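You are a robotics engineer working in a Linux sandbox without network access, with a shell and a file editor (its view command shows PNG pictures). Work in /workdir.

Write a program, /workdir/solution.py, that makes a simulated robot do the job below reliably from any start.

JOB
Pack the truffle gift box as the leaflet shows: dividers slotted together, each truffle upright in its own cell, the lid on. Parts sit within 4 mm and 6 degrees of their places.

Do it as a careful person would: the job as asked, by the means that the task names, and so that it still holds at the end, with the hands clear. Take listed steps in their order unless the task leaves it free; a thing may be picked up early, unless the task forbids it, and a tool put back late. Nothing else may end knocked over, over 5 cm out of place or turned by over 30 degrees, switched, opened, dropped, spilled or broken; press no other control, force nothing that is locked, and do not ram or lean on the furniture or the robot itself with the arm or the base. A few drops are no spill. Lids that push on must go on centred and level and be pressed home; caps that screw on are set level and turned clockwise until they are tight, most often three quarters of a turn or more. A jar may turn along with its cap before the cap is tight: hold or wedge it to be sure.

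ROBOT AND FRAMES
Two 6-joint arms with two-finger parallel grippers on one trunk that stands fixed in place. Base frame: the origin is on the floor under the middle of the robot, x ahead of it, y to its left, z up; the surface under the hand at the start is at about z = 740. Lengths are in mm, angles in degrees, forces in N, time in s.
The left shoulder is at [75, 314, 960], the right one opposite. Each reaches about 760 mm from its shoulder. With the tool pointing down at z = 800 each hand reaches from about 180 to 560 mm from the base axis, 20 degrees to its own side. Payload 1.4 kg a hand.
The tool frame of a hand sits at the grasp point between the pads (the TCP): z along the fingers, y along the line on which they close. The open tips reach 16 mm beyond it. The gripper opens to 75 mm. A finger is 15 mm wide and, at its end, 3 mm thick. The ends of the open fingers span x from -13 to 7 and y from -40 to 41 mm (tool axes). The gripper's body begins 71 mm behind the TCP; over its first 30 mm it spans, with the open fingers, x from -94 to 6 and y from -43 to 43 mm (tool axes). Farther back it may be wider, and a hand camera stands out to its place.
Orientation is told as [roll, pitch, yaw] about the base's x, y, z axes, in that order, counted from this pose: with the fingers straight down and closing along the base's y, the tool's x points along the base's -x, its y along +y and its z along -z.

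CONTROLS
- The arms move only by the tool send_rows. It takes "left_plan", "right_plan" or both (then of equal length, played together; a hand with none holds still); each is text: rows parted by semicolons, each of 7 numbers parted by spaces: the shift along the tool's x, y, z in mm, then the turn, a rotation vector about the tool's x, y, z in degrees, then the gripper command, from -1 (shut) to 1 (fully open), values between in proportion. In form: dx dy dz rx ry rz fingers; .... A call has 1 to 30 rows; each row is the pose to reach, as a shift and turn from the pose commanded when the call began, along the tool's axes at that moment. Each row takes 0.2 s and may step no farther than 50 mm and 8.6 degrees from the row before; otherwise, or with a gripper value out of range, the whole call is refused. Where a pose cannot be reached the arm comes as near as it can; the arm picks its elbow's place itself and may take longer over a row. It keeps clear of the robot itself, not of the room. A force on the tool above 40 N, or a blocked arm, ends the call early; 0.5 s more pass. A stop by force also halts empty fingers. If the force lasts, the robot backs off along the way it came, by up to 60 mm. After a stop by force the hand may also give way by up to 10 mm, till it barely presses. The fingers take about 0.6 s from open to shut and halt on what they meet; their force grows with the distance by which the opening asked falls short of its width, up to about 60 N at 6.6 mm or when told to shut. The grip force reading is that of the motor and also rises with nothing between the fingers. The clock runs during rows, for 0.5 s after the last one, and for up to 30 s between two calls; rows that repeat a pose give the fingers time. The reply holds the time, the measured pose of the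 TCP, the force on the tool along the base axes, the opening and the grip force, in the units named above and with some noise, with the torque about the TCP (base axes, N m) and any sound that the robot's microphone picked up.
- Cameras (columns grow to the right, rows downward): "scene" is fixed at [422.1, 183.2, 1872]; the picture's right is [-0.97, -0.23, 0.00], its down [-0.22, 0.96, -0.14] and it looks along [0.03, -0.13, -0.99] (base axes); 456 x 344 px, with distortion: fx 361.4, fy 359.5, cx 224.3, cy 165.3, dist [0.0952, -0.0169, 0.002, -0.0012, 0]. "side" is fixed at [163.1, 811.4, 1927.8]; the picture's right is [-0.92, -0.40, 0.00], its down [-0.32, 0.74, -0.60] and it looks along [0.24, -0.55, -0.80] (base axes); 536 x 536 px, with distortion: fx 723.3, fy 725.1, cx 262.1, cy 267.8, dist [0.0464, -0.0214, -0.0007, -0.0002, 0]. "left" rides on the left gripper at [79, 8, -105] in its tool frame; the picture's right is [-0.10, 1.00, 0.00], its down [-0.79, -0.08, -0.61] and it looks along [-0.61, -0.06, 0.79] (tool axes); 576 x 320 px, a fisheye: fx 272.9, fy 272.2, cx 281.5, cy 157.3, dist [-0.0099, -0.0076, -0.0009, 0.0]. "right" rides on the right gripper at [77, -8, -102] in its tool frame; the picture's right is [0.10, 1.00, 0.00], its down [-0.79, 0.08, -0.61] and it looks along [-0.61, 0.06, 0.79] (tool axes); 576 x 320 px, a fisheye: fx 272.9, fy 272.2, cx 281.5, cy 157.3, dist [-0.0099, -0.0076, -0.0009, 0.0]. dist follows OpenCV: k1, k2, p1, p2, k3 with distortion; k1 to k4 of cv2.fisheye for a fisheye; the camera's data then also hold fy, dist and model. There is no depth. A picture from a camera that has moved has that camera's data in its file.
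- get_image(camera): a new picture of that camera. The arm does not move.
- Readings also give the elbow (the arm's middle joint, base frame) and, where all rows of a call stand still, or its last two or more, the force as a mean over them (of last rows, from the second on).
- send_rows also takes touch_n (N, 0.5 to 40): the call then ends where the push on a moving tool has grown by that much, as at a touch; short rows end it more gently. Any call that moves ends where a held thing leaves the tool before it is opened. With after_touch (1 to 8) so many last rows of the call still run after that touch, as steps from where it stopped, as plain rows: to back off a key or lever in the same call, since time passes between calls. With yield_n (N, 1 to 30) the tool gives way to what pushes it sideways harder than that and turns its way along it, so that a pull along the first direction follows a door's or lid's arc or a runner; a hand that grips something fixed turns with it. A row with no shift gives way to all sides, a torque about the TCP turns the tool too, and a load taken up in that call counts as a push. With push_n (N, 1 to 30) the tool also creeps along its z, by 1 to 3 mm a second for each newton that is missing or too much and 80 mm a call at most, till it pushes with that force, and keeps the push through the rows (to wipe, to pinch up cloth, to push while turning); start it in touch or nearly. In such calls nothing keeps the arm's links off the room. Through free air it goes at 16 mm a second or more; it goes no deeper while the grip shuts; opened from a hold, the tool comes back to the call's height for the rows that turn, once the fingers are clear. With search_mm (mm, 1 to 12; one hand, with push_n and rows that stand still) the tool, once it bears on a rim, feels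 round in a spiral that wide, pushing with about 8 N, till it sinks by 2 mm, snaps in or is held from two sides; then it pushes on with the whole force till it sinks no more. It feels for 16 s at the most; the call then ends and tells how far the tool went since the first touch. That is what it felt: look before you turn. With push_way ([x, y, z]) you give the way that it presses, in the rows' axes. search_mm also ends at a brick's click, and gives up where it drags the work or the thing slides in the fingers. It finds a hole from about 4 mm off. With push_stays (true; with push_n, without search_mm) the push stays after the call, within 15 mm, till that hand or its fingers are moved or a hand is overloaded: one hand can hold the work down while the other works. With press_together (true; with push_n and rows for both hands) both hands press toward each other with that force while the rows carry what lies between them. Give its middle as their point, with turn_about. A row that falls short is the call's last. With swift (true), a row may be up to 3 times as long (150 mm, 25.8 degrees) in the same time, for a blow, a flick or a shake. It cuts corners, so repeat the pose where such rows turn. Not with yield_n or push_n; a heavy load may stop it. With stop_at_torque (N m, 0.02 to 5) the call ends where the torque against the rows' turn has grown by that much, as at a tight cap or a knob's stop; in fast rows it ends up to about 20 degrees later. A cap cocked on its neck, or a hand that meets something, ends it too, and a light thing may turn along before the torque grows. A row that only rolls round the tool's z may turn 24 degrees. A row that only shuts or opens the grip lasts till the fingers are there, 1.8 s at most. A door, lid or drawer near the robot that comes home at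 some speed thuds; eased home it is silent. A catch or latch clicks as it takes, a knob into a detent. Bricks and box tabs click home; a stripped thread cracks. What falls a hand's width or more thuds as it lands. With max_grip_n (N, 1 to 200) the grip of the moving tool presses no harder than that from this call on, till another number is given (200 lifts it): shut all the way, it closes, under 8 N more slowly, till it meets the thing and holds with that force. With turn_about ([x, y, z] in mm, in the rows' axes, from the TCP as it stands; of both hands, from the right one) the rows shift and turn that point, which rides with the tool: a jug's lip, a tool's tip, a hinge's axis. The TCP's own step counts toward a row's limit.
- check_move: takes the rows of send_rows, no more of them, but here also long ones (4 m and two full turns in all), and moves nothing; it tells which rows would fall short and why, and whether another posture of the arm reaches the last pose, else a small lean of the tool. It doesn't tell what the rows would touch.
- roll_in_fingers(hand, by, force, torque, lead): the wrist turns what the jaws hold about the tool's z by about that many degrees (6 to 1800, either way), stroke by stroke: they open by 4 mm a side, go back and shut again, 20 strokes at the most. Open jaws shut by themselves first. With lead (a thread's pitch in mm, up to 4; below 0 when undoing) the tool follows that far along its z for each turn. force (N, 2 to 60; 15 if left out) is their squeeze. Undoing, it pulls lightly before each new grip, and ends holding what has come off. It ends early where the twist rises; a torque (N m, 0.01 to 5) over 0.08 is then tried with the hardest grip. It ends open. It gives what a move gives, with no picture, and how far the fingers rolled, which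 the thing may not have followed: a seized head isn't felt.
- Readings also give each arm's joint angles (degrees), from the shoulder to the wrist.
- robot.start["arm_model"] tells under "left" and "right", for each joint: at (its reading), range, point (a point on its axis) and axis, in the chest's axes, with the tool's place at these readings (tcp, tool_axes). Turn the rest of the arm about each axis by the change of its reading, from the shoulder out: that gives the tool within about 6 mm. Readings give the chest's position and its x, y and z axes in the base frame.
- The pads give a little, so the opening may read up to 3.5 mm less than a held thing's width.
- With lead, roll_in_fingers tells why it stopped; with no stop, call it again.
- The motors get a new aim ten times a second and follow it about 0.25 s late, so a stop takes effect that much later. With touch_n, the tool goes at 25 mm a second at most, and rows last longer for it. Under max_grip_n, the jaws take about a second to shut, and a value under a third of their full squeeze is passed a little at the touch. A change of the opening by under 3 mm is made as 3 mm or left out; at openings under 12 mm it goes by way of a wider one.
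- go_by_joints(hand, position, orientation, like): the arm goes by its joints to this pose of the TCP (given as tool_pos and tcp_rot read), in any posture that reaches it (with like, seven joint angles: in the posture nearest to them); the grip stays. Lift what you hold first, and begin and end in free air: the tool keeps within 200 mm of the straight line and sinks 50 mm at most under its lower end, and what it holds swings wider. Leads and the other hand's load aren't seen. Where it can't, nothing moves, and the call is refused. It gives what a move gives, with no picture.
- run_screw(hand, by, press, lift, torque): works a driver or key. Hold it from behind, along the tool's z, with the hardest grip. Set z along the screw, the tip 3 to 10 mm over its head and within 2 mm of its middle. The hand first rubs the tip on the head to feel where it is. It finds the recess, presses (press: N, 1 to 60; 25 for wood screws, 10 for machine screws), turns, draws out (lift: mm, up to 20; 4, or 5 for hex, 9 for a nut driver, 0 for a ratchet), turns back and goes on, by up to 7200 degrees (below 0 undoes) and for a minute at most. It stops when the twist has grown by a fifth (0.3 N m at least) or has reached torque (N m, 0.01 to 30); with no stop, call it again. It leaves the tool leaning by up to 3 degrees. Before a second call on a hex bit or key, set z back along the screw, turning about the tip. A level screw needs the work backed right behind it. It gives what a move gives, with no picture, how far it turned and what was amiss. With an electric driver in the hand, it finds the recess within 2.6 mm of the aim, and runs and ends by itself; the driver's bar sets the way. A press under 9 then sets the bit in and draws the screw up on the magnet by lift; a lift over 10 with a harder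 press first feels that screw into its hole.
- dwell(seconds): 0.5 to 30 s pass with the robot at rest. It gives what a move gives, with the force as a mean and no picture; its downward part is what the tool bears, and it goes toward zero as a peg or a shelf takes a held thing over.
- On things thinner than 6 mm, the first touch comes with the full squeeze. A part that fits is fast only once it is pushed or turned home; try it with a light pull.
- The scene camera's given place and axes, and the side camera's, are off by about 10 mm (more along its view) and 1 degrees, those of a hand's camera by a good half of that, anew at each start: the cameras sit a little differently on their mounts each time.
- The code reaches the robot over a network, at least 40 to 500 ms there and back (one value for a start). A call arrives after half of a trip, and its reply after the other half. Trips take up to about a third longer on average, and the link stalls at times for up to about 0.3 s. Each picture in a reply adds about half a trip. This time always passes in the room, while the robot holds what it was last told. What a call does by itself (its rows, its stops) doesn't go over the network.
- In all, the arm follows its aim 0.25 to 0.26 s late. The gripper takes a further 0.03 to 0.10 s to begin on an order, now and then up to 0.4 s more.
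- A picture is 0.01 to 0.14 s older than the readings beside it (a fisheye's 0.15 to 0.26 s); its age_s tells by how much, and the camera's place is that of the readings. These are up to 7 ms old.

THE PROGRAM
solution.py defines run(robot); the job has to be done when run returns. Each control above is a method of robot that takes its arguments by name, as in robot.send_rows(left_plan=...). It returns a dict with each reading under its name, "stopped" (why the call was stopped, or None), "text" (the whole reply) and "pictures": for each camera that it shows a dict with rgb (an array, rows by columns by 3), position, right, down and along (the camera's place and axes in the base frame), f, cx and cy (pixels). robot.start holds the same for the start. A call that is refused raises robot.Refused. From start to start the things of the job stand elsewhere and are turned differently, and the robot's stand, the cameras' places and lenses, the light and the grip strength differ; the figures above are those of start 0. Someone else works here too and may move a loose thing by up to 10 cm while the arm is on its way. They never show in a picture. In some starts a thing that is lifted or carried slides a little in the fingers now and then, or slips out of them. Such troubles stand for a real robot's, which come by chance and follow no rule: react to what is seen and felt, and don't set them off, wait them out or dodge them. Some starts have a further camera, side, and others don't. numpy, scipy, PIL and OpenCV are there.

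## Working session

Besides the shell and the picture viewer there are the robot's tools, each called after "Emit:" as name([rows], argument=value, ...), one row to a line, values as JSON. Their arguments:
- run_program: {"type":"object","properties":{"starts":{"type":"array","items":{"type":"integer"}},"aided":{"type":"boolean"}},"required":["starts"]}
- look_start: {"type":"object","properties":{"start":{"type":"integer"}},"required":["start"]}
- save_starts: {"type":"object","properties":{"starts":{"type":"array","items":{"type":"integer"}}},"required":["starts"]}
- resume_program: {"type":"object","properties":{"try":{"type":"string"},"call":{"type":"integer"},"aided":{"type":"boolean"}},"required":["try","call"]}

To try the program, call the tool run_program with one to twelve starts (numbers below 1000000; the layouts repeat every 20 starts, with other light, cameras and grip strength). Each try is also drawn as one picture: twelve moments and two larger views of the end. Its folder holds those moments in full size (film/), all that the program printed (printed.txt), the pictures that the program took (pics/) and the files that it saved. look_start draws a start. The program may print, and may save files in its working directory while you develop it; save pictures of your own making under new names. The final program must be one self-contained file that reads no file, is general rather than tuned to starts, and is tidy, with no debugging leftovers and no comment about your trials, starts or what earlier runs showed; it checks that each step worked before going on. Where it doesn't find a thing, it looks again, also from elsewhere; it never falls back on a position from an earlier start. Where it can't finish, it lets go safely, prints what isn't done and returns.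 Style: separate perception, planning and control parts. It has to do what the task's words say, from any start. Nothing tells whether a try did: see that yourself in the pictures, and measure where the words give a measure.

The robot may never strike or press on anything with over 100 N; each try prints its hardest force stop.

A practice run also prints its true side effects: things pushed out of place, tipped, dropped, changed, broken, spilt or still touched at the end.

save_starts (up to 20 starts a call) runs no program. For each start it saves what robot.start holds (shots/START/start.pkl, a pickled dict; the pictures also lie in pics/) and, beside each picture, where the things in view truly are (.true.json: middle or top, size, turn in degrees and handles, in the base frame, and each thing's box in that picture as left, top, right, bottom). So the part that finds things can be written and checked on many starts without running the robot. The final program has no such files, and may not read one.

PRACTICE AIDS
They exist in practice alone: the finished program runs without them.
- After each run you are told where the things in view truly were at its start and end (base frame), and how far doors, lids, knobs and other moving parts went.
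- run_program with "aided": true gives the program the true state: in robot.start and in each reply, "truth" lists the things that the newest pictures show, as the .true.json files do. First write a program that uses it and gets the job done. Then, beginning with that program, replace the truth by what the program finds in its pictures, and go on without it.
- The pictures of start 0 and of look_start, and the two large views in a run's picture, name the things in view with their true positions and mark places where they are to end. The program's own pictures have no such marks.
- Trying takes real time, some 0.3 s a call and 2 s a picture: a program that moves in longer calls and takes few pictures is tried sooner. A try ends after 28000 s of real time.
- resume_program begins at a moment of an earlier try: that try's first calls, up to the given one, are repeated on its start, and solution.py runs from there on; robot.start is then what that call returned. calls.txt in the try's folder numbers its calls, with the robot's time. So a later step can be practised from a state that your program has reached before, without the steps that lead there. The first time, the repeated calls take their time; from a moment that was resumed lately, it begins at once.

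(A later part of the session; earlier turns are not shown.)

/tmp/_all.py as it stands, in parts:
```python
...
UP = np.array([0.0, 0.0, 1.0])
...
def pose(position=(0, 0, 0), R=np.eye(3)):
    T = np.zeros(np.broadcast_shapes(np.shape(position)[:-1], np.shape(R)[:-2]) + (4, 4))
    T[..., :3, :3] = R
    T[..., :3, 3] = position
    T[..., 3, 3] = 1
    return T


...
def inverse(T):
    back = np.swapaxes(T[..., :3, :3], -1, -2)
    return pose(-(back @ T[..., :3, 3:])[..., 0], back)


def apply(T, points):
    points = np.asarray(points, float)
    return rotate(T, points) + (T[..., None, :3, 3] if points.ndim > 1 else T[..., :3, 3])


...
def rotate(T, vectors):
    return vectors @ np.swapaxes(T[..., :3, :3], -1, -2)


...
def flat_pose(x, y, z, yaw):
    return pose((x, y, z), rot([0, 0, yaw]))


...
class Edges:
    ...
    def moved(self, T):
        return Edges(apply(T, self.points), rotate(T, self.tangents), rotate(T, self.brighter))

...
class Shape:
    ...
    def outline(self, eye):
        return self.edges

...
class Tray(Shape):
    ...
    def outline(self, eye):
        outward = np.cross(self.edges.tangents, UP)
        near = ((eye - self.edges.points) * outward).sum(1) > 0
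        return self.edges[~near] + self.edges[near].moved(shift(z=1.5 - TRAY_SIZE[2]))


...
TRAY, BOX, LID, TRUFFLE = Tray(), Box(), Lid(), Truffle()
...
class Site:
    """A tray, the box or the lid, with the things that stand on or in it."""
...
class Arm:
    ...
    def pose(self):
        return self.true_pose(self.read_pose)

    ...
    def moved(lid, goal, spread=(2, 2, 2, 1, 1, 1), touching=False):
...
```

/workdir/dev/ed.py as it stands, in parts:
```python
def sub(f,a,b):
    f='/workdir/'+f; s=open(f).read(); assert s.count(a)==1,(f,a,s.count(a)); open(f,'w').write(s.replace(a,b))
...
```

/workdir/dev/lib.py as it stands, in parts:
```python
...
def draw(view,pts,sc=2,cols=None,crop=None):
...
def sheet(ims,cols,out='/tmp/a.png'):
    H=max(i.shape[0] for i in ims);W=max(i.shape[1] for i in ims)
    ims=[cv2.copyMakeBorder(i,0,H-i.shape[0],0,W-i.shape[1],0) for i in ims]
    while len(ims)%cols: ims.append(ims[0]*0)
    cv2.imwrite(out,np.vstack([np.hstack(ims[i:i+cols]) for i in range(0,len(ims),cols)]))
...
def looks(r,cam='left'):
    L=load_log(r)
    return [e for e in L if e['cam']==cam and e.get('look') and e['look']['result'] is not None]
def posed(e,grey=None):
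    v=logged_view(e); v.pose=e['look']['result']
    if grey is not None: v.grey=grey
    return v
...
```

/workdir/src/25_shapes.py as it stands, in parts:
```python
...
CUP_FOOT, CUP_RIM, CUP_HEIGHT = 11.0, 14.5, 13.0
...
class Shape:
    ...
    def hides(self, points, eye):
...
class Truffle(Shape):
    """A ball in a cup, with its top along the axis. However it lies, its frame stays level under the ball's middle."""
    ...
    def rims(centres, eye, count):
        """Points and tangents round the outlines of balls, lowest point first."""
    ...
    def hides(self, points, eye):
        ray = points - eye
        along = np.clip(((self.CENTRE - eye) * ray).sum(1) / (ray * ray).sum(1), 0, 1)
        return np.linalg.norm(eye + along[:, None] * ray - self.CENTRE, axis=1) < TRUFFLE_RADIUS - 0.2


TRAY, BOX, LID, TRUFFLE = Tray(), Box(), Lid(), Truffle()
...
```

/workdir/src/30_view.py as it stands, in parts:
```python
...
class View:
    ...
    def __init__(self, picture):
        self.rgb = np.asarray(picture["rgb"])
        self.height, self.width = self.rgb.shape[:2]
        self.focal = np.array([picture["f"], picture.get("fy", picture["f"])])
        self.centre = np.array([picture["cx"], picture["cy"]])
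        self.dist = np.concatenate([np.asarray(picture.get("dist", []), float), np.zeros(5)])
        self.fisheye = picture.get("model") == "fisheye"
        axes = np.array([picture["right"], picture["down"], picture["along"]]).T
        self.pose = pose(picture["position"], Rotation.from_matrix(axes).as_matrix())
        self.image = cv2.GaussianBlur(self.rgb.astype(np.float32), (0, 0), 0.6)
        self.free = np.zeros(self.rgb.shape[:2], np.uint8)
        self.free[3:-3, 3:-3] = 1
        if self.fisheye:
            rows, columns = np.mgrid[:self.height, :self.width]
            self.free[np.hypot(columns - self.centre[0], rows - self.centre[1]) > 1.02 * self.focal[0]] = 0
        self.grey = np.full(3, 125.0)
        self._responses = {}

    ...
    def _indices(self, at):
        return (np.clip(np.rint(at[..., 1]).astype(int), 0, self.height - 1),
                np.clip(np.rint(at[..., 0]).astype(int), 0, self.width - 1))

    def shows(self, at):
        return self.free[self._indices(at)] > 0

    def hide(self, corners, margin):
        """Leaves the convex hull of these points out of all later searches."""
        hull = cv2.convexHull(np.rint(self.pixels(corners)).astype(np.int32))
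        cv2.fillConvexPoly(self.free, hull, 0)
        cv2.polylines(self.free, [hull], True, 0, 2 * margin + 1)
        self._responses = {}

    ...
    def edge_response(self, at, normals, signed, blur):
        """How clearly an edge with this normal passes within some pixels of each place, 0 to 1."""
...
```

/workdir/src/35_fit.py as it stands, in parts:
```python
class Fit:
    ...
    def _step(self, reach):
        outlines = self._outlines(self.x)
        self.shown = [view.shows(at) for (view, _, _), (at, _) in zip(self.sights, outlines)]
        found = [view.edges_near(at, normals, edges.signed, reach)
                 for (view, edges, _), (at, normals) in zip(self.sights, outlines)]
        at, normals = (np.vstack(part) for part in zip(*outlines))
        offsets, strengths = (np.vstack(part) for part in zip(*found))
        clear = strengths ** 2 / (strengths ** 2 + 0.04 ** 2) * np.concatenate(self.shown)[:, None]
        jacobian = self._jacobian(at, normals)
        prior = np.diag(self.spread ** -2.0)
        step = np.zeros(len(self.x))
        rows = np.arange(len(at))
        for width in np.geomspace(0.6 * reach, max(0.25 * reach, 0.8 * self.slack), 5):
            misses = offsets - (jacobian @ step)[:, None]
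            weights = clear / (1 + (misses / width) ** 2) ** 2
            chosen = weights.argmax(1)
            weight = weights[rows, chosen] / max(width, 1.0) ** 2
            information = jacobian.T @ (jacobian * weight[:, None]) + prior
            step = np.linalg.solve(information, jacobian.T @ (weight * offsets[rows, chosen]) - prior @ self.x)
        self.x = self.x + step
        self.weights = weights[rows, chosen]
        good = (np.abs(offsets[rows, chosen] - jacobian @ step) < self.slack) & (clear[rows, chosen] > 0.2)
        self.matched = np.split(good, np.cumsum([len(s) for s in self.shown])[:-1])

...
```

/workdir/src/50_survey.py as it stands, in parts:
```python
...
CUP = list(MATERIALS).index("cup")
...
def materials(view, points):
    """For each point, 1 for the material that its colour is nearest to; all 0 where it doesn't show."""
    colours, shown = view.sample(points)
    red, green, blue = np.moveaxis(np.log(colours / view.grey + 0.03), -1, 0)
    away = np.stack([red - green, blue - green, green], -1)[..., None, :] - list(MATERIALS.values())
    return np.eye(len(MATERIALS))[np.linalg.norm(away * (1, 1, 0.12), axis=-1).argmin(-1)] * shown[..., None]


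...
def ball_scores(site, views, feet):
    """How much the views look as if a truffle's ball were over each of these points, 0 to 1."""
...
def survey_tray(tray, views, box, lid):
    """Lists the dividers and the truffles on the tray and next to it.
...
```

```bash
cd /workdir; cat src/50_survey.py; sed -n 175,269p src/25_shapes.py; cat dev/reg1.py
```

```text
FLAVOURS = ("carob", "coconut", "raspberry")
GRID_STEP = 2.5

# Colours against the trays' grey, as the logarithms of red over green, blue over green, and green.
MATERIALS = {"carob": (0.33, -0.18, -0.75), "coconut": (0.05, -0.04, 0.05), "raspberry": (0.62, 0.17, -0.55),
             "cup": (0.18, -0.13, -1.45), "pale wood": (0.2, -0.26, -0.35), "wood": (0.28, -0.45, -0.45),
             "gold": (0.28, -1.0, -0.55)}
CUP = list(MATERIALS).index("cup")


def directions(count):
    """Unit vectors, spread evenly all round."""
    z = 1 - (2 * np.arange(count) + 1) / count
    angles = np.arange(count) * np.pi * (3 - np.sqrt(5))
    return np.stack([np.sqrt(1 - z * z) * np.cos(angles), np.sqrt(1 - z * z) * np.sin(angles), z], 1)


ALL_ROUND = directions(400)


def level_grid(half_length, half_width, z):
    steps = [np.arange(-half, half, GRID_STEP) for half in (half_length, half_width)]
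    return np.stack(np.meshgrid(*steps, [z]), -1)[:, :, 0]


def within(points, size, margin=0.0):
    return np.all(np.abs(points[..., :2]) < size[:2] + margin, -1)


def tray_grid(margin):
    """Points on a tray and on the table round it, in the tray's frame."""
    grid = level_grid(*TRAY_SIZE[:2] + margin, 0.0)
    grid[within(grid, TRAY_SIZE), 2] = TRAY_SIZE[2]
    return grid


def clear_of(points, site, other, size, margin):
    """Of these points in the site's frame, those that lie outside the other site."""
    return points[~within(apply(inverse(other.pose) @ site.pose, points), size, margin)]


def tray_colour(views):
    """The tray's own colour: the commonest tint on it, which neither shadows, glare nor the things on it shift."""
    colours = np.vstack([colours[shown] for colours, shown in (view.sample(tray_grid(-5)[::6, ::6]) for view in views)])
    colours = colours[colours.max(1) < 245] + 1
    if len(colours) < 20:
        return views[0].grey
    tints = np.log(colours / colours[:, 1:2])
    alike = np.array([np.linalg.norm(tints - tint, axis=1) < 0.06 for tint in tints])
    plain = alike[alike.sum(1).argmax()]
    return np.exp(np.median(tints[plain], 0)) * np.median(colours[plain, 1])


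def materials(view, points):
    """For each point, 1 for the material that its colour is nearest to; all 0 where it doesn't show."""
    colours, shown = view.sample(points)
    red, green, blue = np.moveaxis(np.log(colours / view.grey + 0.03), -1, 0)
    away = np.stack([red - green, blue - green, green], -1)[..., None, :] - list(MATERIALS.values())
    return np.eye(len(MATERIALS))[np.linalg.norm(away * (1, 1, 0.12), axis=-1).argmin(-1)] * shown[..., None]


def flavour(site, views, truffle):
    """A truffle's kind by its colour; None if mostly something else shows there. Cups often look like carob."""
    points, votes = apply(truffle.place, Truffle.CENTRE) + TRUFFLE_RADIUS * ALL_ROUND, 0.0
    for view in views:
        eye = view.pose[:3, 3]
        facing = (unit(eye - points) * ALL_ROUND).sum(1)
        votes += (facing * (facing > 0.35) * ~site.hides(points, eye, truffle)) @ materials(view, points)
    best = (votes[:len(FLAVOURS)] * (0.4, 1, 1)).argmax()
    note("flavour", FLAVOURS[best], float(votes[:CUP + 1].sum() / max(votes.sum(), 1)), votes)
    return FLAVOURS[best] if votes[:CUP + 1].sum() > 0.5 * votes.sum() and votes[best] > 8 else None


def add_truffle(site, views, place, spread, least, least_toppled):
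    """Adds a truffle to the site's list if one shows near this place, with at least that share of its outline.

    It is taken to stand, unless a toppled one fits clearly better.
    """
    truffle = Thing("truffle", TRUFFLE, place)
    support = site.fit(truffle, views, (spread, spread, 1))
    truffle.kind = flavour(site, views, truffle)
    if not truffle.kind:
        return False
    trials = [Thing(truffle.kind, shape, truffle.place) for shape in TOPPLED if support < 0.92]
    supports = [site.fit(trial, views) for trial in trials]
    note("stance", float(support), float(max(supports, default=0)))
    if max(supports, default=0) > support + 0.05:
        truffle, support, least = trials[np.argmax(supports)], max(supports), least_toppled
    if support > least:
        site.things.append(truffle)
    return support > least


def ball_scores(site, views, feet):
    """How much the views look as if a truffle's ball were over each of these points, 0 to 1."""
    total, count = 0.0, 0.0
    for view in views:
        eye, T = view.pose[:3, 3], inverse(view.pose)
        points, tangents = (part[..., 3:-2, :] for part in Truffle.rims(feet + Truffle.CENTRE, eye, 18))
        at, normals = view.outline(apply(T, points), rotate(T, tangents))
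        crowns = feet + Truffle.CENTRE + (0, 0, 8)
        shown = view.shows(at) & ~site.hides(crowns, eye)[:, None]
        total += (view.edge_response(at, normals, False, 2) * shown).mean(-1) * ~materials(view, crowns)[:, CUP + 1:].any(1)
        count += shown.mean(-1)
    return total / np.maximum(count, min(1.6, 0.7 * len(views)))


def find_truffles(site, views, feet, least):
    """Adds to the site's list the truffles that stand or lie on any of these points."""
    scores = np.concatenate([ball_scores(site, views, part) for part in np.array_split(feet, 8)])
    for _ in range(30):
        best = scores.argmax()
        if scores[best] < 0.3:
            break
        note("peak", float(scores[best]), feet[best])
        found = add_truffle(site, views, pose(feet[best]), 2, least, 0.8)
        scores[np.linalg.norm(feet - feet[best], axis=1) < TRUFFLE_RADIUS * (1.7 if found else 0.7)] = 0


def survey_tray(tray, views, box, lid):
    """Lists the dividers and the truffles on the tray and next to it.

    The tray's rim alone may leave a view some pixels off, so the things first found serve to align the views anew.
    """
    grey = tray_colour(views)
    for _ in range(2):
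        for view in views:
            view.grey = grey
            if tray.truffles:
                tray.align(view)
        tray.things = []
        find_dividers(tray, views)
        feet = clear_of(clear_of(tray_grid(40).reshape(-1, 3), tray, box, BOX_SIZE, 5), tray, lid, LID_SIZE, 5)
        for card in tray.things:
            feet = feet[~within(apply(inverse(card.place), feet), np.array([card.shape.half + 5, TRUFFLE_RADIUS - 2]))]
        find_truffles(tray, views, feet, 0.55)
        if not tray.truffles:
            break


def survey_box(box, views, trays):
    """Lists anew the truffles in the box's cells, on top of them, and on the table round the box."""
    box.things = [thing for thing in box.things if thing not in box.truffles or any(in_cell(thing, cell) for cell in CELLS)]
    feet = level_grid(*BOX_SIZE[:2] + (170, 110), 0.0).reshape(-1, 3)
    for site, size, margin in [(box, BOX_SIZE, 10)] + [(tray, TRAY_SIZE, 0) for tray in trays]:
        feet = clear_of(feet, box, site, size, margin)
    find_truffles(box, views, np.vstack([feet, level_grid(*BOX_SIZE[:2] - 15, RIB_TOP).reshape(-1, 3)]), 0.72)
    for cell in CELLS:
        check_cell(box, views, cell)


def in_cell(thing, cell):
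    return thing.kind in FLAVOURS and np.linalg.norm(thing.place[:3, 3] - cell[:3, 3]) < 12


def check_cell(box, views, cell):
    """Lists anew what is in the cell. A truffle that was stood there is taken to be upright still."""
    known = next((thing for thing in box.things if in_cell(thing, cell)), None)
    if known and known.shape is TRUFFLE and box.fit(known, views, (3, 3, 1)) > 0.3 and flavour(box, views, known):
        return
    box.things = [thing for thing in box.things if thing is not known]
    add_truffle(box, views, cell, 3, 0.3, 0.35)


def find_seated(box, views, kind, place):
    """Adds a divider to the box's list if it shows at its place there."""
    thing = Thing(kind, SEATED[kind], place)
    if box.fit(thing, views, (0.5, 1, 0.5)) > 0.5:
        box.things.append(thing)


def find_dividers(tray, views):
    grid = tray_grid(0)
    column = grid[:, :, None] + np.outer((3, 7, 11, 15, 19), (0, 0, 1))
    gold, count = 0.0, 0.0
    for view in views:
        colours, shown = view.sample(column)
        share = np.clip((yellowness(colours) - yellowness(view.grey) - 0.06) / 0.12, 0, 1)
        gold += (share * shown).mean(-1)
        count += shown.mean(-1)
    gold = (gold / np.maximum(count, 0.8)).astype(np.float32)
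    yaws = np.arange(0, 180, 3.0)
    half = int(SHORT_DIVIDER.half / GRID_STEP)
    bar = np.zeros((2 * half + 1,) * 2, np.float32)
    bar[half] = 1 / len(bar)
    bars = [cv2.warpAffine(bar, cv2.getRotationMatrix2D((half, half), -yaw, 1), bar.shape) for yaw in yaws]
    for _ in range(8):
        scores = np.array([cv2.filter2D(gold, -1, bar, borderType=cv2.BORDER_CONSTANT) for bar in bars])
        k, row, column = np.unravel_index(scores.argmax(), scores.shape)
        if scores[k, row, column] < 0.33:
            break
        place = flat_pose(*grid[row, column], yaws[k])
        along, across = np.moveaxis(apply(inverse(place), grid)[..., :2], -1, 0)
        strip = (np.abs(across) < 4) & (np.abs(along) < 125) & (gold > 0.6 * scores[k, row, column])
        first, last = np.percentile(along[strip], (2, 98))
        gold[(np.abs(across) < 25) & (np.abs(along) < 125)] = 0
        kind, shape = ("long divider", LONG_DIVIDER) if last - first > 127 else ("short divider", SHORT_DIVIDER)
        thing = Thing(kind, shape, place @ shift((first + last) / 2))
        note("bar", float(scores[k, row, column]), place[:3, 3], yaws[k], float(last - first))
        if last - first > 90 and scores[k, row, column] + tray.fit(thing, views, (5, 1.5, 1)) > 1:
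            tray.things.append(thing)
class Truffle(Shape):
    """A ball in a cup, with its top along the axis. However it lies, its frame stays level under the ball's middle."""

    CENTRE = np.array([0, 0, TRUFFLE_MIDDLE])

    def __init__(self, axis=UP):
        self.axis = axis
        self.stance = pose(self.CENTRE, rot(unit(np.cross(UP, axis)) * np.degrees(np.arccos(axis[2])))) @ pose(-self.CENTRE)
        super().__init__(Edges(), [block(x, y, 0, 2 * TRUFFLE_MIDDLE) for x, y in ((14, 7), (11, 11), (7, 14))])

    @staticmethod
    def rims(centres, eye, count):
        """Points and tangents round the outlines of balls, lowest point first."""
        ray = centres[..., None, :] - eye
        share = TRUFFLE_RADIUS / np.linalg.norm(ray, axis=-1, keepdims=True)
        across = unit(np.cross(ray, [0.01, 0.02, 1]))
        down = np.cross(unit(ray), across)
        angles = np.linspace(0, 2 * np.pi, count, endpoint=False)[:, None]
        outward = np.cos(angles) * down + np.sin(angles) * across
        points = centres[..., None, :] - ray * share ** 2 + outward * TRUFFLE_RADIUS * np.sqrt(1 - share ** 2)
        return points, np.cross(unit(ray), outward)

    def outline(self, eye):
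        return self._upright_outline(apply(inverse(self.stance), eye)).moved(self.stance)

    def _upright_outline(self, eye):
        ball = Edges(*self.rims(self.CENTRE, eye, 44))
        edges = ball[ball.points[:, 2] > TRUFFLE_MIDDLE - 1]
        flare = (CUP_RIM - CUP_FOOT) / CUP_HEIGHT
        steepness = (CUP_FOOT + flare * eye[2]) / max(np.hypot(*eye[:2]), 1e-6)
        if abs(steepness) > 0.8:
            return edges
        angles = np.arctan2(eye[1], eye[0]) + np.linspace(-1, 1, 11) * np.arccos(steepness)
        outward = np.stack([np.cos(angles), np.sin(angles), 0 * angles], 1)
        along = np.cross(UP, outward)
        foot, rim = CUP_FOOT * outward, CUP_RIM * outward + (0, 0, CUP_HEIGHT)
        bottom = Edges(foot, along, outward).moved(turn(z=0 if eye[2] > 0 else 180))
        edges += bottom + Edges(rim, along, UP)[1:-1]
        return sum((Edges.line([foot[k], rim[k]], 2.5, outward[k]) for k in (0, -1)), edges)

    def hides(self, points, eye):
        ray = points - eye
        along = np.clip(((self.CENTRE - eye) * ray).sum(1) / (ray * ray).sum(1), 0, 1)
        return np.linalg.norm(eye + along[:, None] * ray - self.CENTRE, axis=1) < TRUFFLE_RADIUS - 0.2


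TRAY, BOX, LID, TRUFFLE = Tray(), Box(), Lid(), Truffle()
TOPPLED = [Truffle(rot([0, 0, yaw]) @ rot([0, 75, 0]) @ UP) for yaw in range(0, 360, 15)]
LONG_DIVIDER = Divider(166.0, (-CELL, 0.0, CELL), slots_up=True)
SHORT_DIVIDER = Divider(122.0, (-CELL / 2, CELL / 2), slots_up=False)
LONG_SEATED, SHORT_SEATED = Seated(LONG_DIVIDER), Seated(SHORT_DIVIDER)
CELLS = [pose((u * CELL, v * CELL, BOX_WALL)) for u in (-1.5, -0.5, 0.5, 1.5) for v in (-1, 0, 1)]
SEATED = {"long divider": LONG_SEATED, "short divider": SHORT_SEATED}


def visible_edges(parts, eye, others=()):
    """The edges of the parts, (shape, pose) each, that neither they nor the others hide from the eye.

    Edges that point at the eye don't show, nor does gold card against gold card.
    """
    edges = sum((shape.outline(apply(inverse(T), eye)).moved(T) for shape, T in parts), Edges())
    edges = edges[np.abs((unit(edges.points - eye) * edges.tangents).sum(1)) < 0.95]
    for shape, T in list(parts) + list(others):
        back = inverse(T)
        edges = edges[~shape.hides(apply(back, edges.points), apply(back, eye))]
        if isinstance(shape, Divider) and isinstance(parts[0][0], Divider):
            backdrop = eye + 2 * (edges.points - 2 * unit(edges.brighter) - eye)
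            edges = edges[~shape.hides(apply(back, backdrop), apply(back, eye))]
    return edges.facing(eye)


def finger_edges(opening):
    """The fingers' outline as their camera sees it, in the tool frame."""
    lines = [[(6, 2.3, 16), (6, 0.7, 16)], [(6, 3.2, 14.5), (6.3, 7.2, -9.7)], [(6.4, 8, -12.6), (6.7, 17.7, -37)]]
    if opening > 30:
        lines.append([(-10, 0.15, 12.5), (-43, 1.75, -26.8)])
    return sum((Edges.line([(x, side * (y + opening / 2), z) for x, y, z in line], 1.6)
                for line in lines for side in (1, -1)), Edges())


def hand_hulls(opening):
    """Convex pieces that cover the gripper, in the tool frame."""
    knuckle = [(6.4, 0, -11), (6.4, 7.5, -11), (-30, 1, -11), (-30, 7.5, -11)]
    pieces = [knuckle + [(6, 0, 16), (6, 3, 16), (-7, 0, 16), (-7, 3, 16)],
              knuckle + [(7, 0, -70), (7, 27, -58), (7, 27, -72), (-80, 3, -70), (-80, 25, -72), (-54, 2, -40)]]
    hulls = [[(x, side * (y + opening / 2), z) for x, y, z in piece] for piece in pieces for side in (1, -1)]
    return hulls + [[(x, y, z) for x in (8, -40, -94) for y in (-46, -15, 15, 46) for z in (-66, -100)]]


def hand_points(opening):
    """Points all over the gripper and its camera, in the tool frame."""
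    camera = [(x, y, z) for x in (55, 100) for y in (-28, 28) for z in (-88, -125)]
    shares = np.linspace(0, 0.5, 4)[:, None, None, None]
    hulls = map(np.array, hand_hulls(opening) + [camera])
    return np.vstack([(hull + shares * (hull[:, None] - hull)).reshape(-1, 3) for hull in hulls])
"""regression: tray survey and box inspection on logged pictures"""
exec(open('/workdir/dev/lib.py').read())
import os, collections
from multiprocessing import Pool
REC=[]
def note(tag,*a,**k): REC.append((tag,*a))
def one(r):
    cv2.setNumThreads(1)
    try: E=looks(r)
    except Exception as x: return
    S=[e for e in E if e['look']['shape'] in('TRAY','MAT')][:3]
    if len(S)<3 or S[0]['n']>70: return
    grey=grey_of(E); V=[posed(e,grey) for e in S]
    tray=Site('t',TRAY); tray.pose=S[-1]['look']['pose']
    far=Site('b',BOX); far.pose=flat_pose(405,15,740,90); lid=Site('l',LID); lid.pose=flat_pose(600,-300,740,90)
    REC.clear(); survey_tray(tray,V,far,lid)
    c=collections.Counter(t.kind[:3]+('' if t.shape not in TOPPLED else '!') for t in tray.things)
    al=[a for a in REC if a[0]=='align']; REC[:]=REC[max([i for i,a in enumerate(REC) if a[0]=='align'],default=0):]; st=sorted(a[1] for a in REC if a[0]=='stance')[::-1]
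    pk=sorted(a[1] for a in REC if a[0]=='peak')[::-1]
    out='%s %s peaks %.2f|%.2f'%(r[:3]+'_'+r[9:],' '.join('%s%d'%kv for kv in sorted(c.items())),pk[min(11,len(pk)-1)],pk[12] if len(pk)>12 else 0)
    out+=' sup %.2f|%.2f al %.1f'%(st[min(11,len(st)-1)],st[12] if len(st)>12 else 0,max([abs(a[2][:3]).max() for a in al],default=0))
    ns=[int(l.split()[0]) for l in open(f'runs/{r}/notes.txt') if l.split()[2]=='inspect']
    if ns:
        I=[e for e in E if ns[0]-5<=e['n']<=ns[0] and e['look']['shape']=='BOX'][-2:]
        box=site_of(I[-1]['look']); V=[posed(e,grey) for e in I]; res=[]
        for kind,cell in TRUFFLES:
            REC.clear(); check_cell(box,V,cell); f=[a for a in REC if a[0]=='flavour'][0]
            v=f[3][:3]*(0.4,1,1); k=FLAVOURS.index(kind)
            res.append((f[2],v[k]/max(np.delete(v,k).max(),.1),f[3][k],next((t.kind for t in box.things if in_cell(t,cell)),None)==kind))
        res=np.array(res); out+=' | box share %.2f ratio %.1f votes %.0f ok %d'%(*res[:,:3].min(0),res[:,3].sum())
    return out
rs=[d.split('/')[1] for a in sys.argv[1:] for d in sorted(glob.glob(f'runs/{a}*/log.pkl'))]
with Pool(int(os.environ.get('J',4))) as p:
    for o in p.imap(one,rs):
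        if o: print(o,flush=True)
```

```bash
cd /workdir; cat > /tmp/v.py <<'E'
import sys; sys.path.insert(0,'dev')
from lib import *
E=looks('039_start1009')
S=[e for e in E if e['look']['shape']=='TRAY']
print([e['n'] for e in S])
ims=[]
for e in S[-9:-3]:
    v=posed(e)
    T=pose((-55,87,8))
    P=TRUFFLE.outline(apply(inverse(T),v.pose[:3,3])).moved(T).points
    im=draw(v,[apply(inverse(v.pose),P[::4])],sc=1.3)
    cv2.putText(im,str(e['n']),(5,20),0,0.7,(0,255,255),2)
    ims.append(im)
sheet(ims,2)
E
python /tmp/v.py
```

```text
[47, 49, 51, 53, 55, 60, 62, 64, 105, 107, 112, 114, 116, 273, 275, 277, 299, 301, 303, 321, 323, 325, 341, 343, 361, 363, 365, 367, 384, 386, 388, 405, 407, 437, 439, 441, 457, 459, 461, 484, 486, 488, 511, 513, 515, 538, 540, 542]
```

View /tmp/a.png

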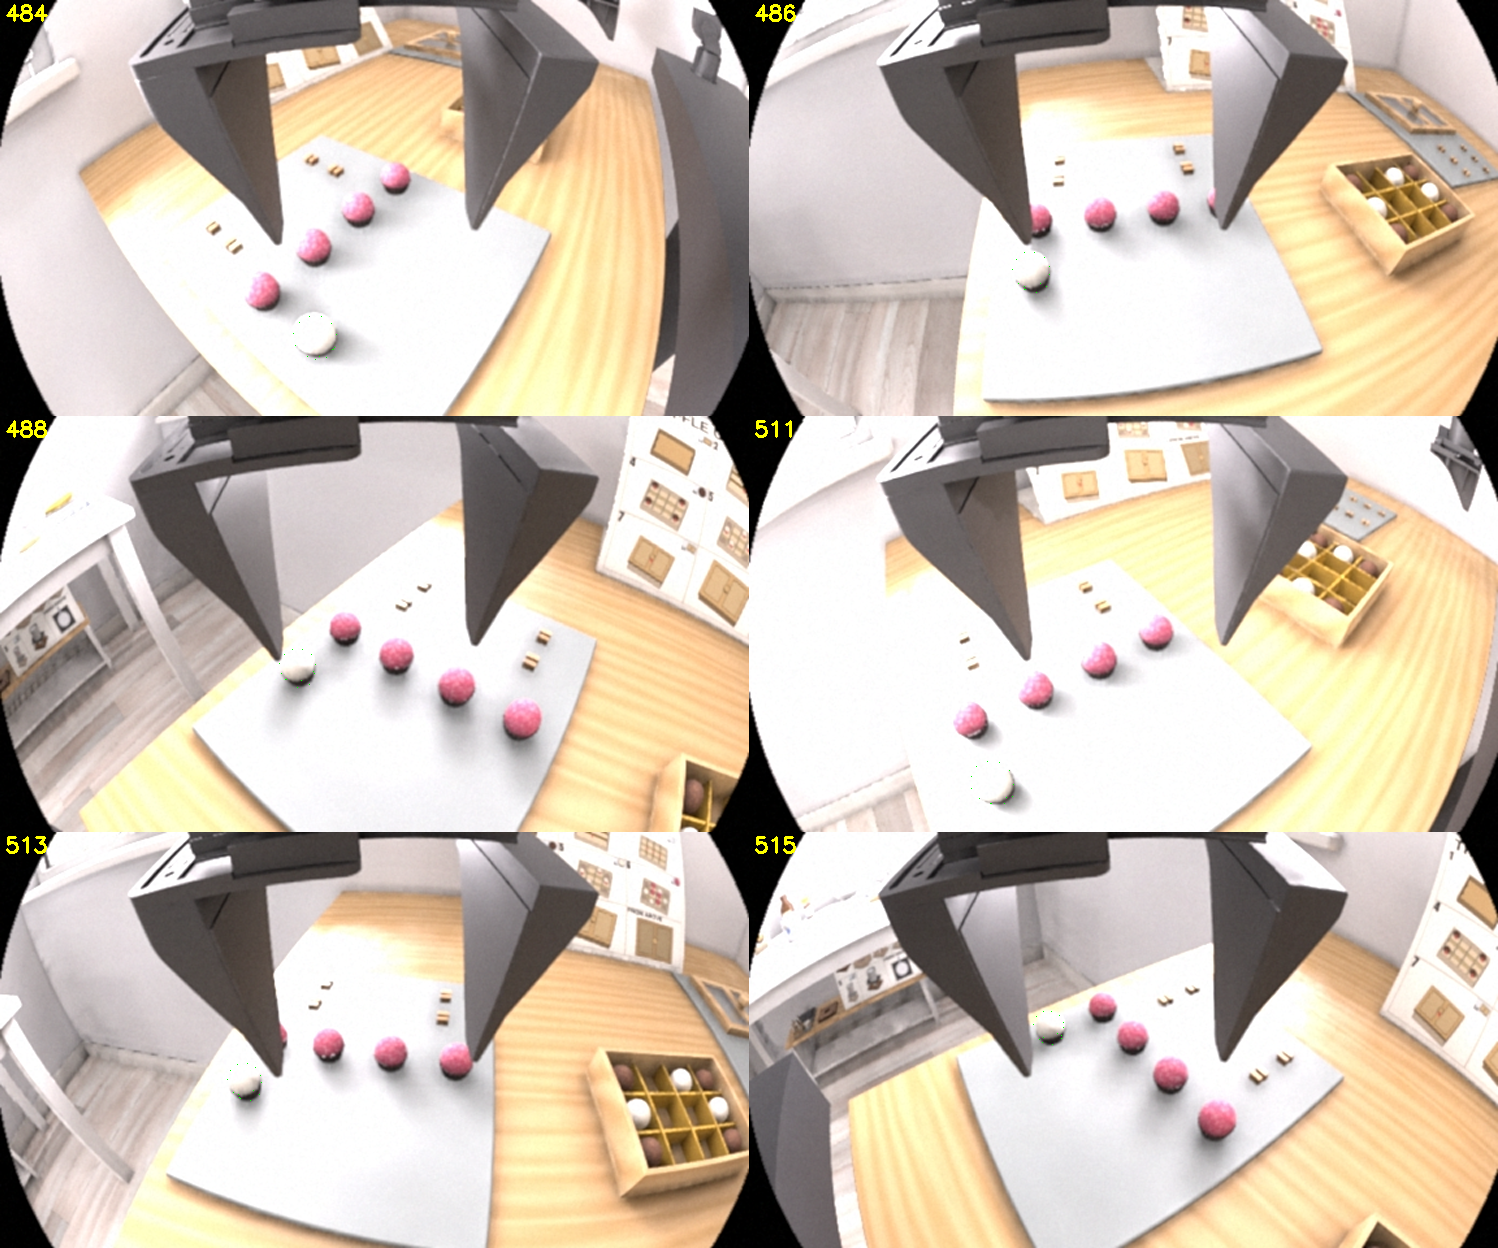

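```bash
cd /workdir; cp -r src old/src_039; cat dev/ed.py; python - <<'E'
import sys; sys.path.insert(0,'dev')
from ed import *
sub('src/30_view.py','''        self.grey = np.full(3, 125.0)
''','''        self.burnt = cv2.erode(self.rgb.min(2), np.ones((5, 5), np.uint8)) > 235
        self.grey = np.full(3, 125.0)
''')
sub('src/30_view.py','''    def hide(self, corners, margin):''','''    def telling(self, at):
        """How much it counts if no edge is found at each place: less where the picture is burnt out."""
        return self.shows(at) * (1 - 0.6 * self.burnt[self._indices(at)])

    def hide(self, corners, margin):''')
sub('src/35_fit.py','''        self.shown = [view.shows(at) for (view, _, _), (at, _) in zip(self.sights, outlines)]
''','''        self.shown = [view.telling(at) for (view, _, _), (at, _) in zip(self.sights, outlines)]
''')
sub('src/35_fit.py','''* np.concatenate(self.shown)[:, None]''','''* (np.concatenate(self.shown)[:, None] > 0)''')
sub('src/25_shapes.py','''    def outline(self, eye):
        return self._upright_outline''','''    @staticmethod
    def cups(feet, eye, count):
        """Points and tangents along the near side of standing cups, at their feet and at their rims."""
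        angles = np.arctan2(*(eye - feet).T[1::-1])[:, None] + np.linspace(-1, 1, count)
        outward = np.stack([np.cos(angles), np.sin(angles), 0 * angles], -1)
        points = feet[:, None] + np.hstack([CUP_FOOT * outward, CUP_RIM * outward + (0, 0, CUP_HEIGHT)])
        return points, np.cross(UP, np.hstack([outward, outward]))

    def outline(self, eye):
        return self._upright_outline''')
s=open('src/50_survey.py').read()
a=s.index('def ball_scores'); b=s.index('def find_truffles')
s=s[:a]+'''def truffle_scores(site, views, feet):
    """How much the views look as if a truffle were on each of these points, 0 to 1: by its ball, or by that and its cup."""
    total, count = 0.0, 0.0
    for view in views:
        eye, T = view.pose[:3, 3], inverse(view.pose)
        ball = [part[:, 3:-2] for part in Truffle.rims(feet + Truffle.CENTRE, eye, 18)]
        points, tangents = map(np.hstack, zip(ball, Truffle.cups(feet, eye, 5)))
        at, normals = view.outline(apply(T, points), rotate(T, tangents))
        crowns = feet + Truffle.CENTRE + (0, 0, 8)
        telling = view.telling(at) * ~site.hides(crowns, eye)[:, None]
        sweet = ~materials(view, crowns)[:, CUP + 1:].any(1, keepdims=True)
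        total += view.edge_response(at, normals, False, 2) * (telling > 0) * sweet
        count += telling
    least = min(1.6, 0.7 * len(views))
    return np.max([total[:, :n].mean(1) / np.maximum(count[:, :n].mean(1), least) for n in (ball[0].shape[1], None)], 0)


'''+s[b:]
s=s.replace('ball_scores(site, views, part) for part in np.array_split(feet, 8)','truffle_scores(site, views, part) for part in np.array_split(feet, 14)')
open('src/50_survey.py','w').write(s)
E
grep -n "shown" src/*.py | grep -v -e "^src/35" -e "^src/50"
cat > /tmp/v.py <<'E'
import sys; sys.path.insert(0,'dev')
exec(open('/workdir/dev/lib.py').read())
REC=[]
def note(tag,*a,**k): REC.append((tag,*a))
for r,firsts in (('039_start1009',[47,363,437,457,484,511,538]),):
  E=looks(r); D={e['n']:e for e in E}
  for n in firsts:
    S=[D[n+k] for k in (0,2,4)]
    V=[posed(e) for e in S]
    tray=Site('t',TRAY); tray.pose=S[-1]['look']['pose']
    far=Site('b',BOX); far.pose=flat_pose(405,15,740,90); lid=Site('l',LID); lid.pose=flat_pose(600,-300,740,90)
    REC.clear(); survey_tray(tray,V,far,lid)
    REC[:]=REC[max([i for i,a in enumerate(REC) if a[0]=='align'],default=0):]
    o=[]
    for a in REC:
        if a[0]=='peak': o.append('| %.2f@%d,%d'%(a[1],*a[2][:2]))
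        if a[0]=='stance': o.append('%.2f/%.2f'%a[1:3])
    print(n,[t.kind[:3] for t in tray.things],*o)
E
OMP_NUM_THREADS=1 python /tmp/v.py
```

```text
def sub(f,a,b):
    f='/workdir/'+f; s=open(f).read(); assert s.count(a)==1,(f,a,s.count(a)); open(f,'w').write(s.replace(a,b))
def cut(f,a,b,new):
    f='/workdir/'+f; s=open(f).read(); i=s.index(a); j=s.index(b,i) if b else len(s); open(f,'w').write(s[:i]+new+s[j:])
47 ['lon', 'lon', 'car', 'car', 'car', 'car', 'coc', 'ras', 'ras', 'ras', 'coc', 'ras', 'coc', 'coc'] | 0.76@-114,85 0.82/0.71 | 0.74@-114,27 0.82/0.68 | 0.73@-117,-87 0.85/0.69 | 0.71@-114,-29 0.80/0.69 | 0.62@-54,-87 0.89/0.69 | 0.61@2,-29 0.92/0.00 | 0.61@2,85 0.73/0.57 | 0.60@2,27 0.84/0.65 | 0.58@-54,-29 0.95/0.00 | 0.56@2,-87 0.87/0.71 | 0.56@-54,27 0.89/0.72 | 0.47@-54,85 0.74/0.62 | 0.36@102,92 0.34/0.41 | 0.31@-139,95 0.26/0.40
363 ['coc', 'ras', 'ras', 'ras', 'coc', 'coc', 'coc'] | 0.69@0,-87 0.63/0.76 | 0.68@-54,-87 0.93/0.00 | 0.67@-2,-32 0.48/0.85 | 0.67@-2,80 0.47/0.86 | 0.66@-2,25 0.55/0.85 | 0.58@-54,-29 0.85/0.67 | 0.58@-54,85 0.79/0.74 | 0.55@-57,27 0.79/0.73 | 0.44@-12,-87 0.41/0.57 | 0.37@-79,45 0.30/0.36 | 0.37@-62,-59 0.24/0.37 | 0.36@35,-62 0.33/0.52 | 0.35@-72,57 0.20/0.41 | 0.32@80,-62 0.40/0.70 | 0.32@22,40 0.34/0.34 | 0.31@52,-62 0.46/0.63 | 0.31@-42,107 0.04/0.07 | 0.30@-24,5 0.36/0.47 | 0.30@12,0 0.14/0.29
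437 ['ras', 'ras', 'ras', 'ras', 'coc'] | 0.64@5,27 0.80/0.59 | 0.62@5,85 0.81/0.62 | 0.62@5,-29 0.86/0.65 | 0.56@5,-87 0.88/0.70 | 0.46@-54,85 0.78/0.58
457 ['ras', 'ras', 'ras', 'ras', 'coc'] | 0.62@7,-29 0.84/0.64 | 0.61@5,27 0.76/0.62 | 0.59@7,85 0.66/0.67 | 0.58@7,-87 0.88/0.66 | 0.40@-52,87 0.70/0.65 | 0.32@-4,60 0.23/0.44
484 ['ras', 'ras', 'ras', 'ras', 'coc'] | 0.58@2,27 0.79/0.62 | 0.57@5,-87 0.91/0.75 | 0.57@2,-29 0.78/0.60 | 0.56@2,85 0.67/0.64 | 0.47@-54,85 0.79/0.67
511 ['ras', 'ras', 'ras', 'ras', 'coc'] | 0.62@2,27 0.68/0.62 | 0.60@5,-29 0.75/0.57 | 0.58@5,-87 0.81/0.65 | 0.57@2,85 0.74/0.64 | 0.46@-57,85 0.69/0.56 | 0.31@-7,57 0.23/0.34
538 ['ras', 'ras', 'ras', 'ras', 'coc'] | 0.62@5,85 0.71/0.62 | 0.62@5,27 0.78/0.64 | 0.59@5,-29 0.83/0.65 | 0.59@7,-87 0.90/0.75 | 0.41@-52,87 0.73/0.64
```

```bash
cd /workdir; grep -n "def truffle_scores" src/50_survey.py; J=2 OMP_NUM_THREADS=1 timeout 560 python dev/reg1.py 035 036 039
```

```text
96:def truffle_scores(site, views, feet):
035_1001 car4 coc4 lon2 ras4 peaks 0.66|0.31 sup 0.85|0.35 al 0.8 | box share 0.87 ratio 57.8 votes 88 ok 12
035_1002 car4 coc4 lon2 ras4 peaks 0.62|0.33 sup 0.84|0.33 al 0.7 | box share 0.80 ratio 39.4 votes 64 ok 12
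035_1003 car4 coc4 lon2 ras4 peaks 0.65|0.32 sup 0.85|0.38 al 0.3 | box share 0.87 ratio 89.4 votes 68 ok 12
035_1008 car4 coc4 lon2 ras4 peaks 0.56|0.33 sup 0.84|0.32 al 0.8 | box share 0.71 ratio 42.5 votes 68 ok 12
035_1015 car4 coc4 lon2 ras4 peaks 0.62|0.37 sup 0.84|0.51 al 0.9 | box share 0.88 ratio 48.0 votes 63 ok 12
036_1005 car4 coc4 lon2 ras4 peaks 0.62|0.32 sup 0.85|0.46 al 0.4 | box share 0.86 ratio 84.4 votes 81 ok 12
036_1006 car4 coc4 lon2 ras4 peaks 0.55|0.35 sup 0.84|0.32 al 0.5 | box share 0.76 ratio 38.4 votes 58 ok 12
036_1007 car4 coc4 lon2 ras4 peaks 0.59|0.32 sup 0.85|0.43 al 0.4 | box share 0.80 ratio 35.2 votes 69 ok 12
036_1009 car4 coc4 lon2 ras4 peaks 0.50|0.37 sup 0.70|0.35 al 5.8
036_1010 car4 coc4 lon2 ras4 peaks 0.64|0.32 sup 0.83|0.32 al 0.5 | box share 0.81 ratio 102.4 votes 72 ok 12
036_1011 car4 coc4 lon2 ras4 peaks 0.65|0.00 sup 0.83|0.00 al 0.4 | box share 0.85 ratio 35.3 votes 79 ok 12
036_1012 car4 coc4 lon2 ras4 peaks 0.63|0.31 sup 0.83|0.29 al 0.5 | box share 0.84 ratio 55.9 votes 69 ok 12
036_1013 car4 coc4 lon2 ras4 peaks 0.67|0.32 sup 0.85|0.44 al 0.4 | box share 0.87 ratio 114.1 votes 75 ok 12
036_1014 car4 coc4 lon2 ras4 peaks 0.61|0.31 sup 0.82|0.36 al 0.4 | box share 0.84 ratio 49.6 votes 73 ok 12
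036_1016 car4 coc4 lon2 ras4 peaks 0.66|0.31 sup 0.85|0.30 al 0.5 | box share 0.81 ratio 52.6 votes 73 ok 12
036_1017 car4 coc4 lon2 ras4 peaks 0.65|0.31 sup 0.85|0.28 al 0.5 | box share 0.80 ratio 47.9 votes 80 ok 12
039_1004 car4 coc4 lon2 ras4 peaks 0.66|0.34 sup 0.85|0.31 al 1.1
039_1009 car4 coc4 lon2 ras4 peaks 0.47|0.36 sup 0.73|0.34 al 5.8
039_3000 car4 coc4 lon2 ras4 peaks 0.64|0.36 sup 0.84|0.37 al 0.3 | box share 0.86 ratio 43.5 votes 70 ok 12
039_3004 car4 coc4 lon2 ras4 peaks 0.57|0.41 sup 0.83|0.54 al 0.7 | box share 0.85 ratio 42.6 votes 72 ok 12
039_3013 car4 coc4 lon2 ras4 peaks 0.67|0.32 sup 0.86|0.34 al 0.4 | box share 0.85 ratio 98.9 votes 78 ok 12
039_3102 car4 coc4 lon2 ras4 peaks 0.64|0.31 sup 0.83|0.33 al 0.6 | box share 0.84 ratio 71.1 votes 90 ok 12
039_3109 car4 coc4 lon2 ras4 peaks 0.55|0.40 sup 0.82|0.41 al 0.4 | box share 0.80 ratio 43.1 votes 63 ok 12
039_3110 car4 coc4 lon2 ras4 peaks 0.64|0.31 sup 0.84|0.29 al 0.3 | box share 0.83 ratio 78.6 votes 72 ok 12
```

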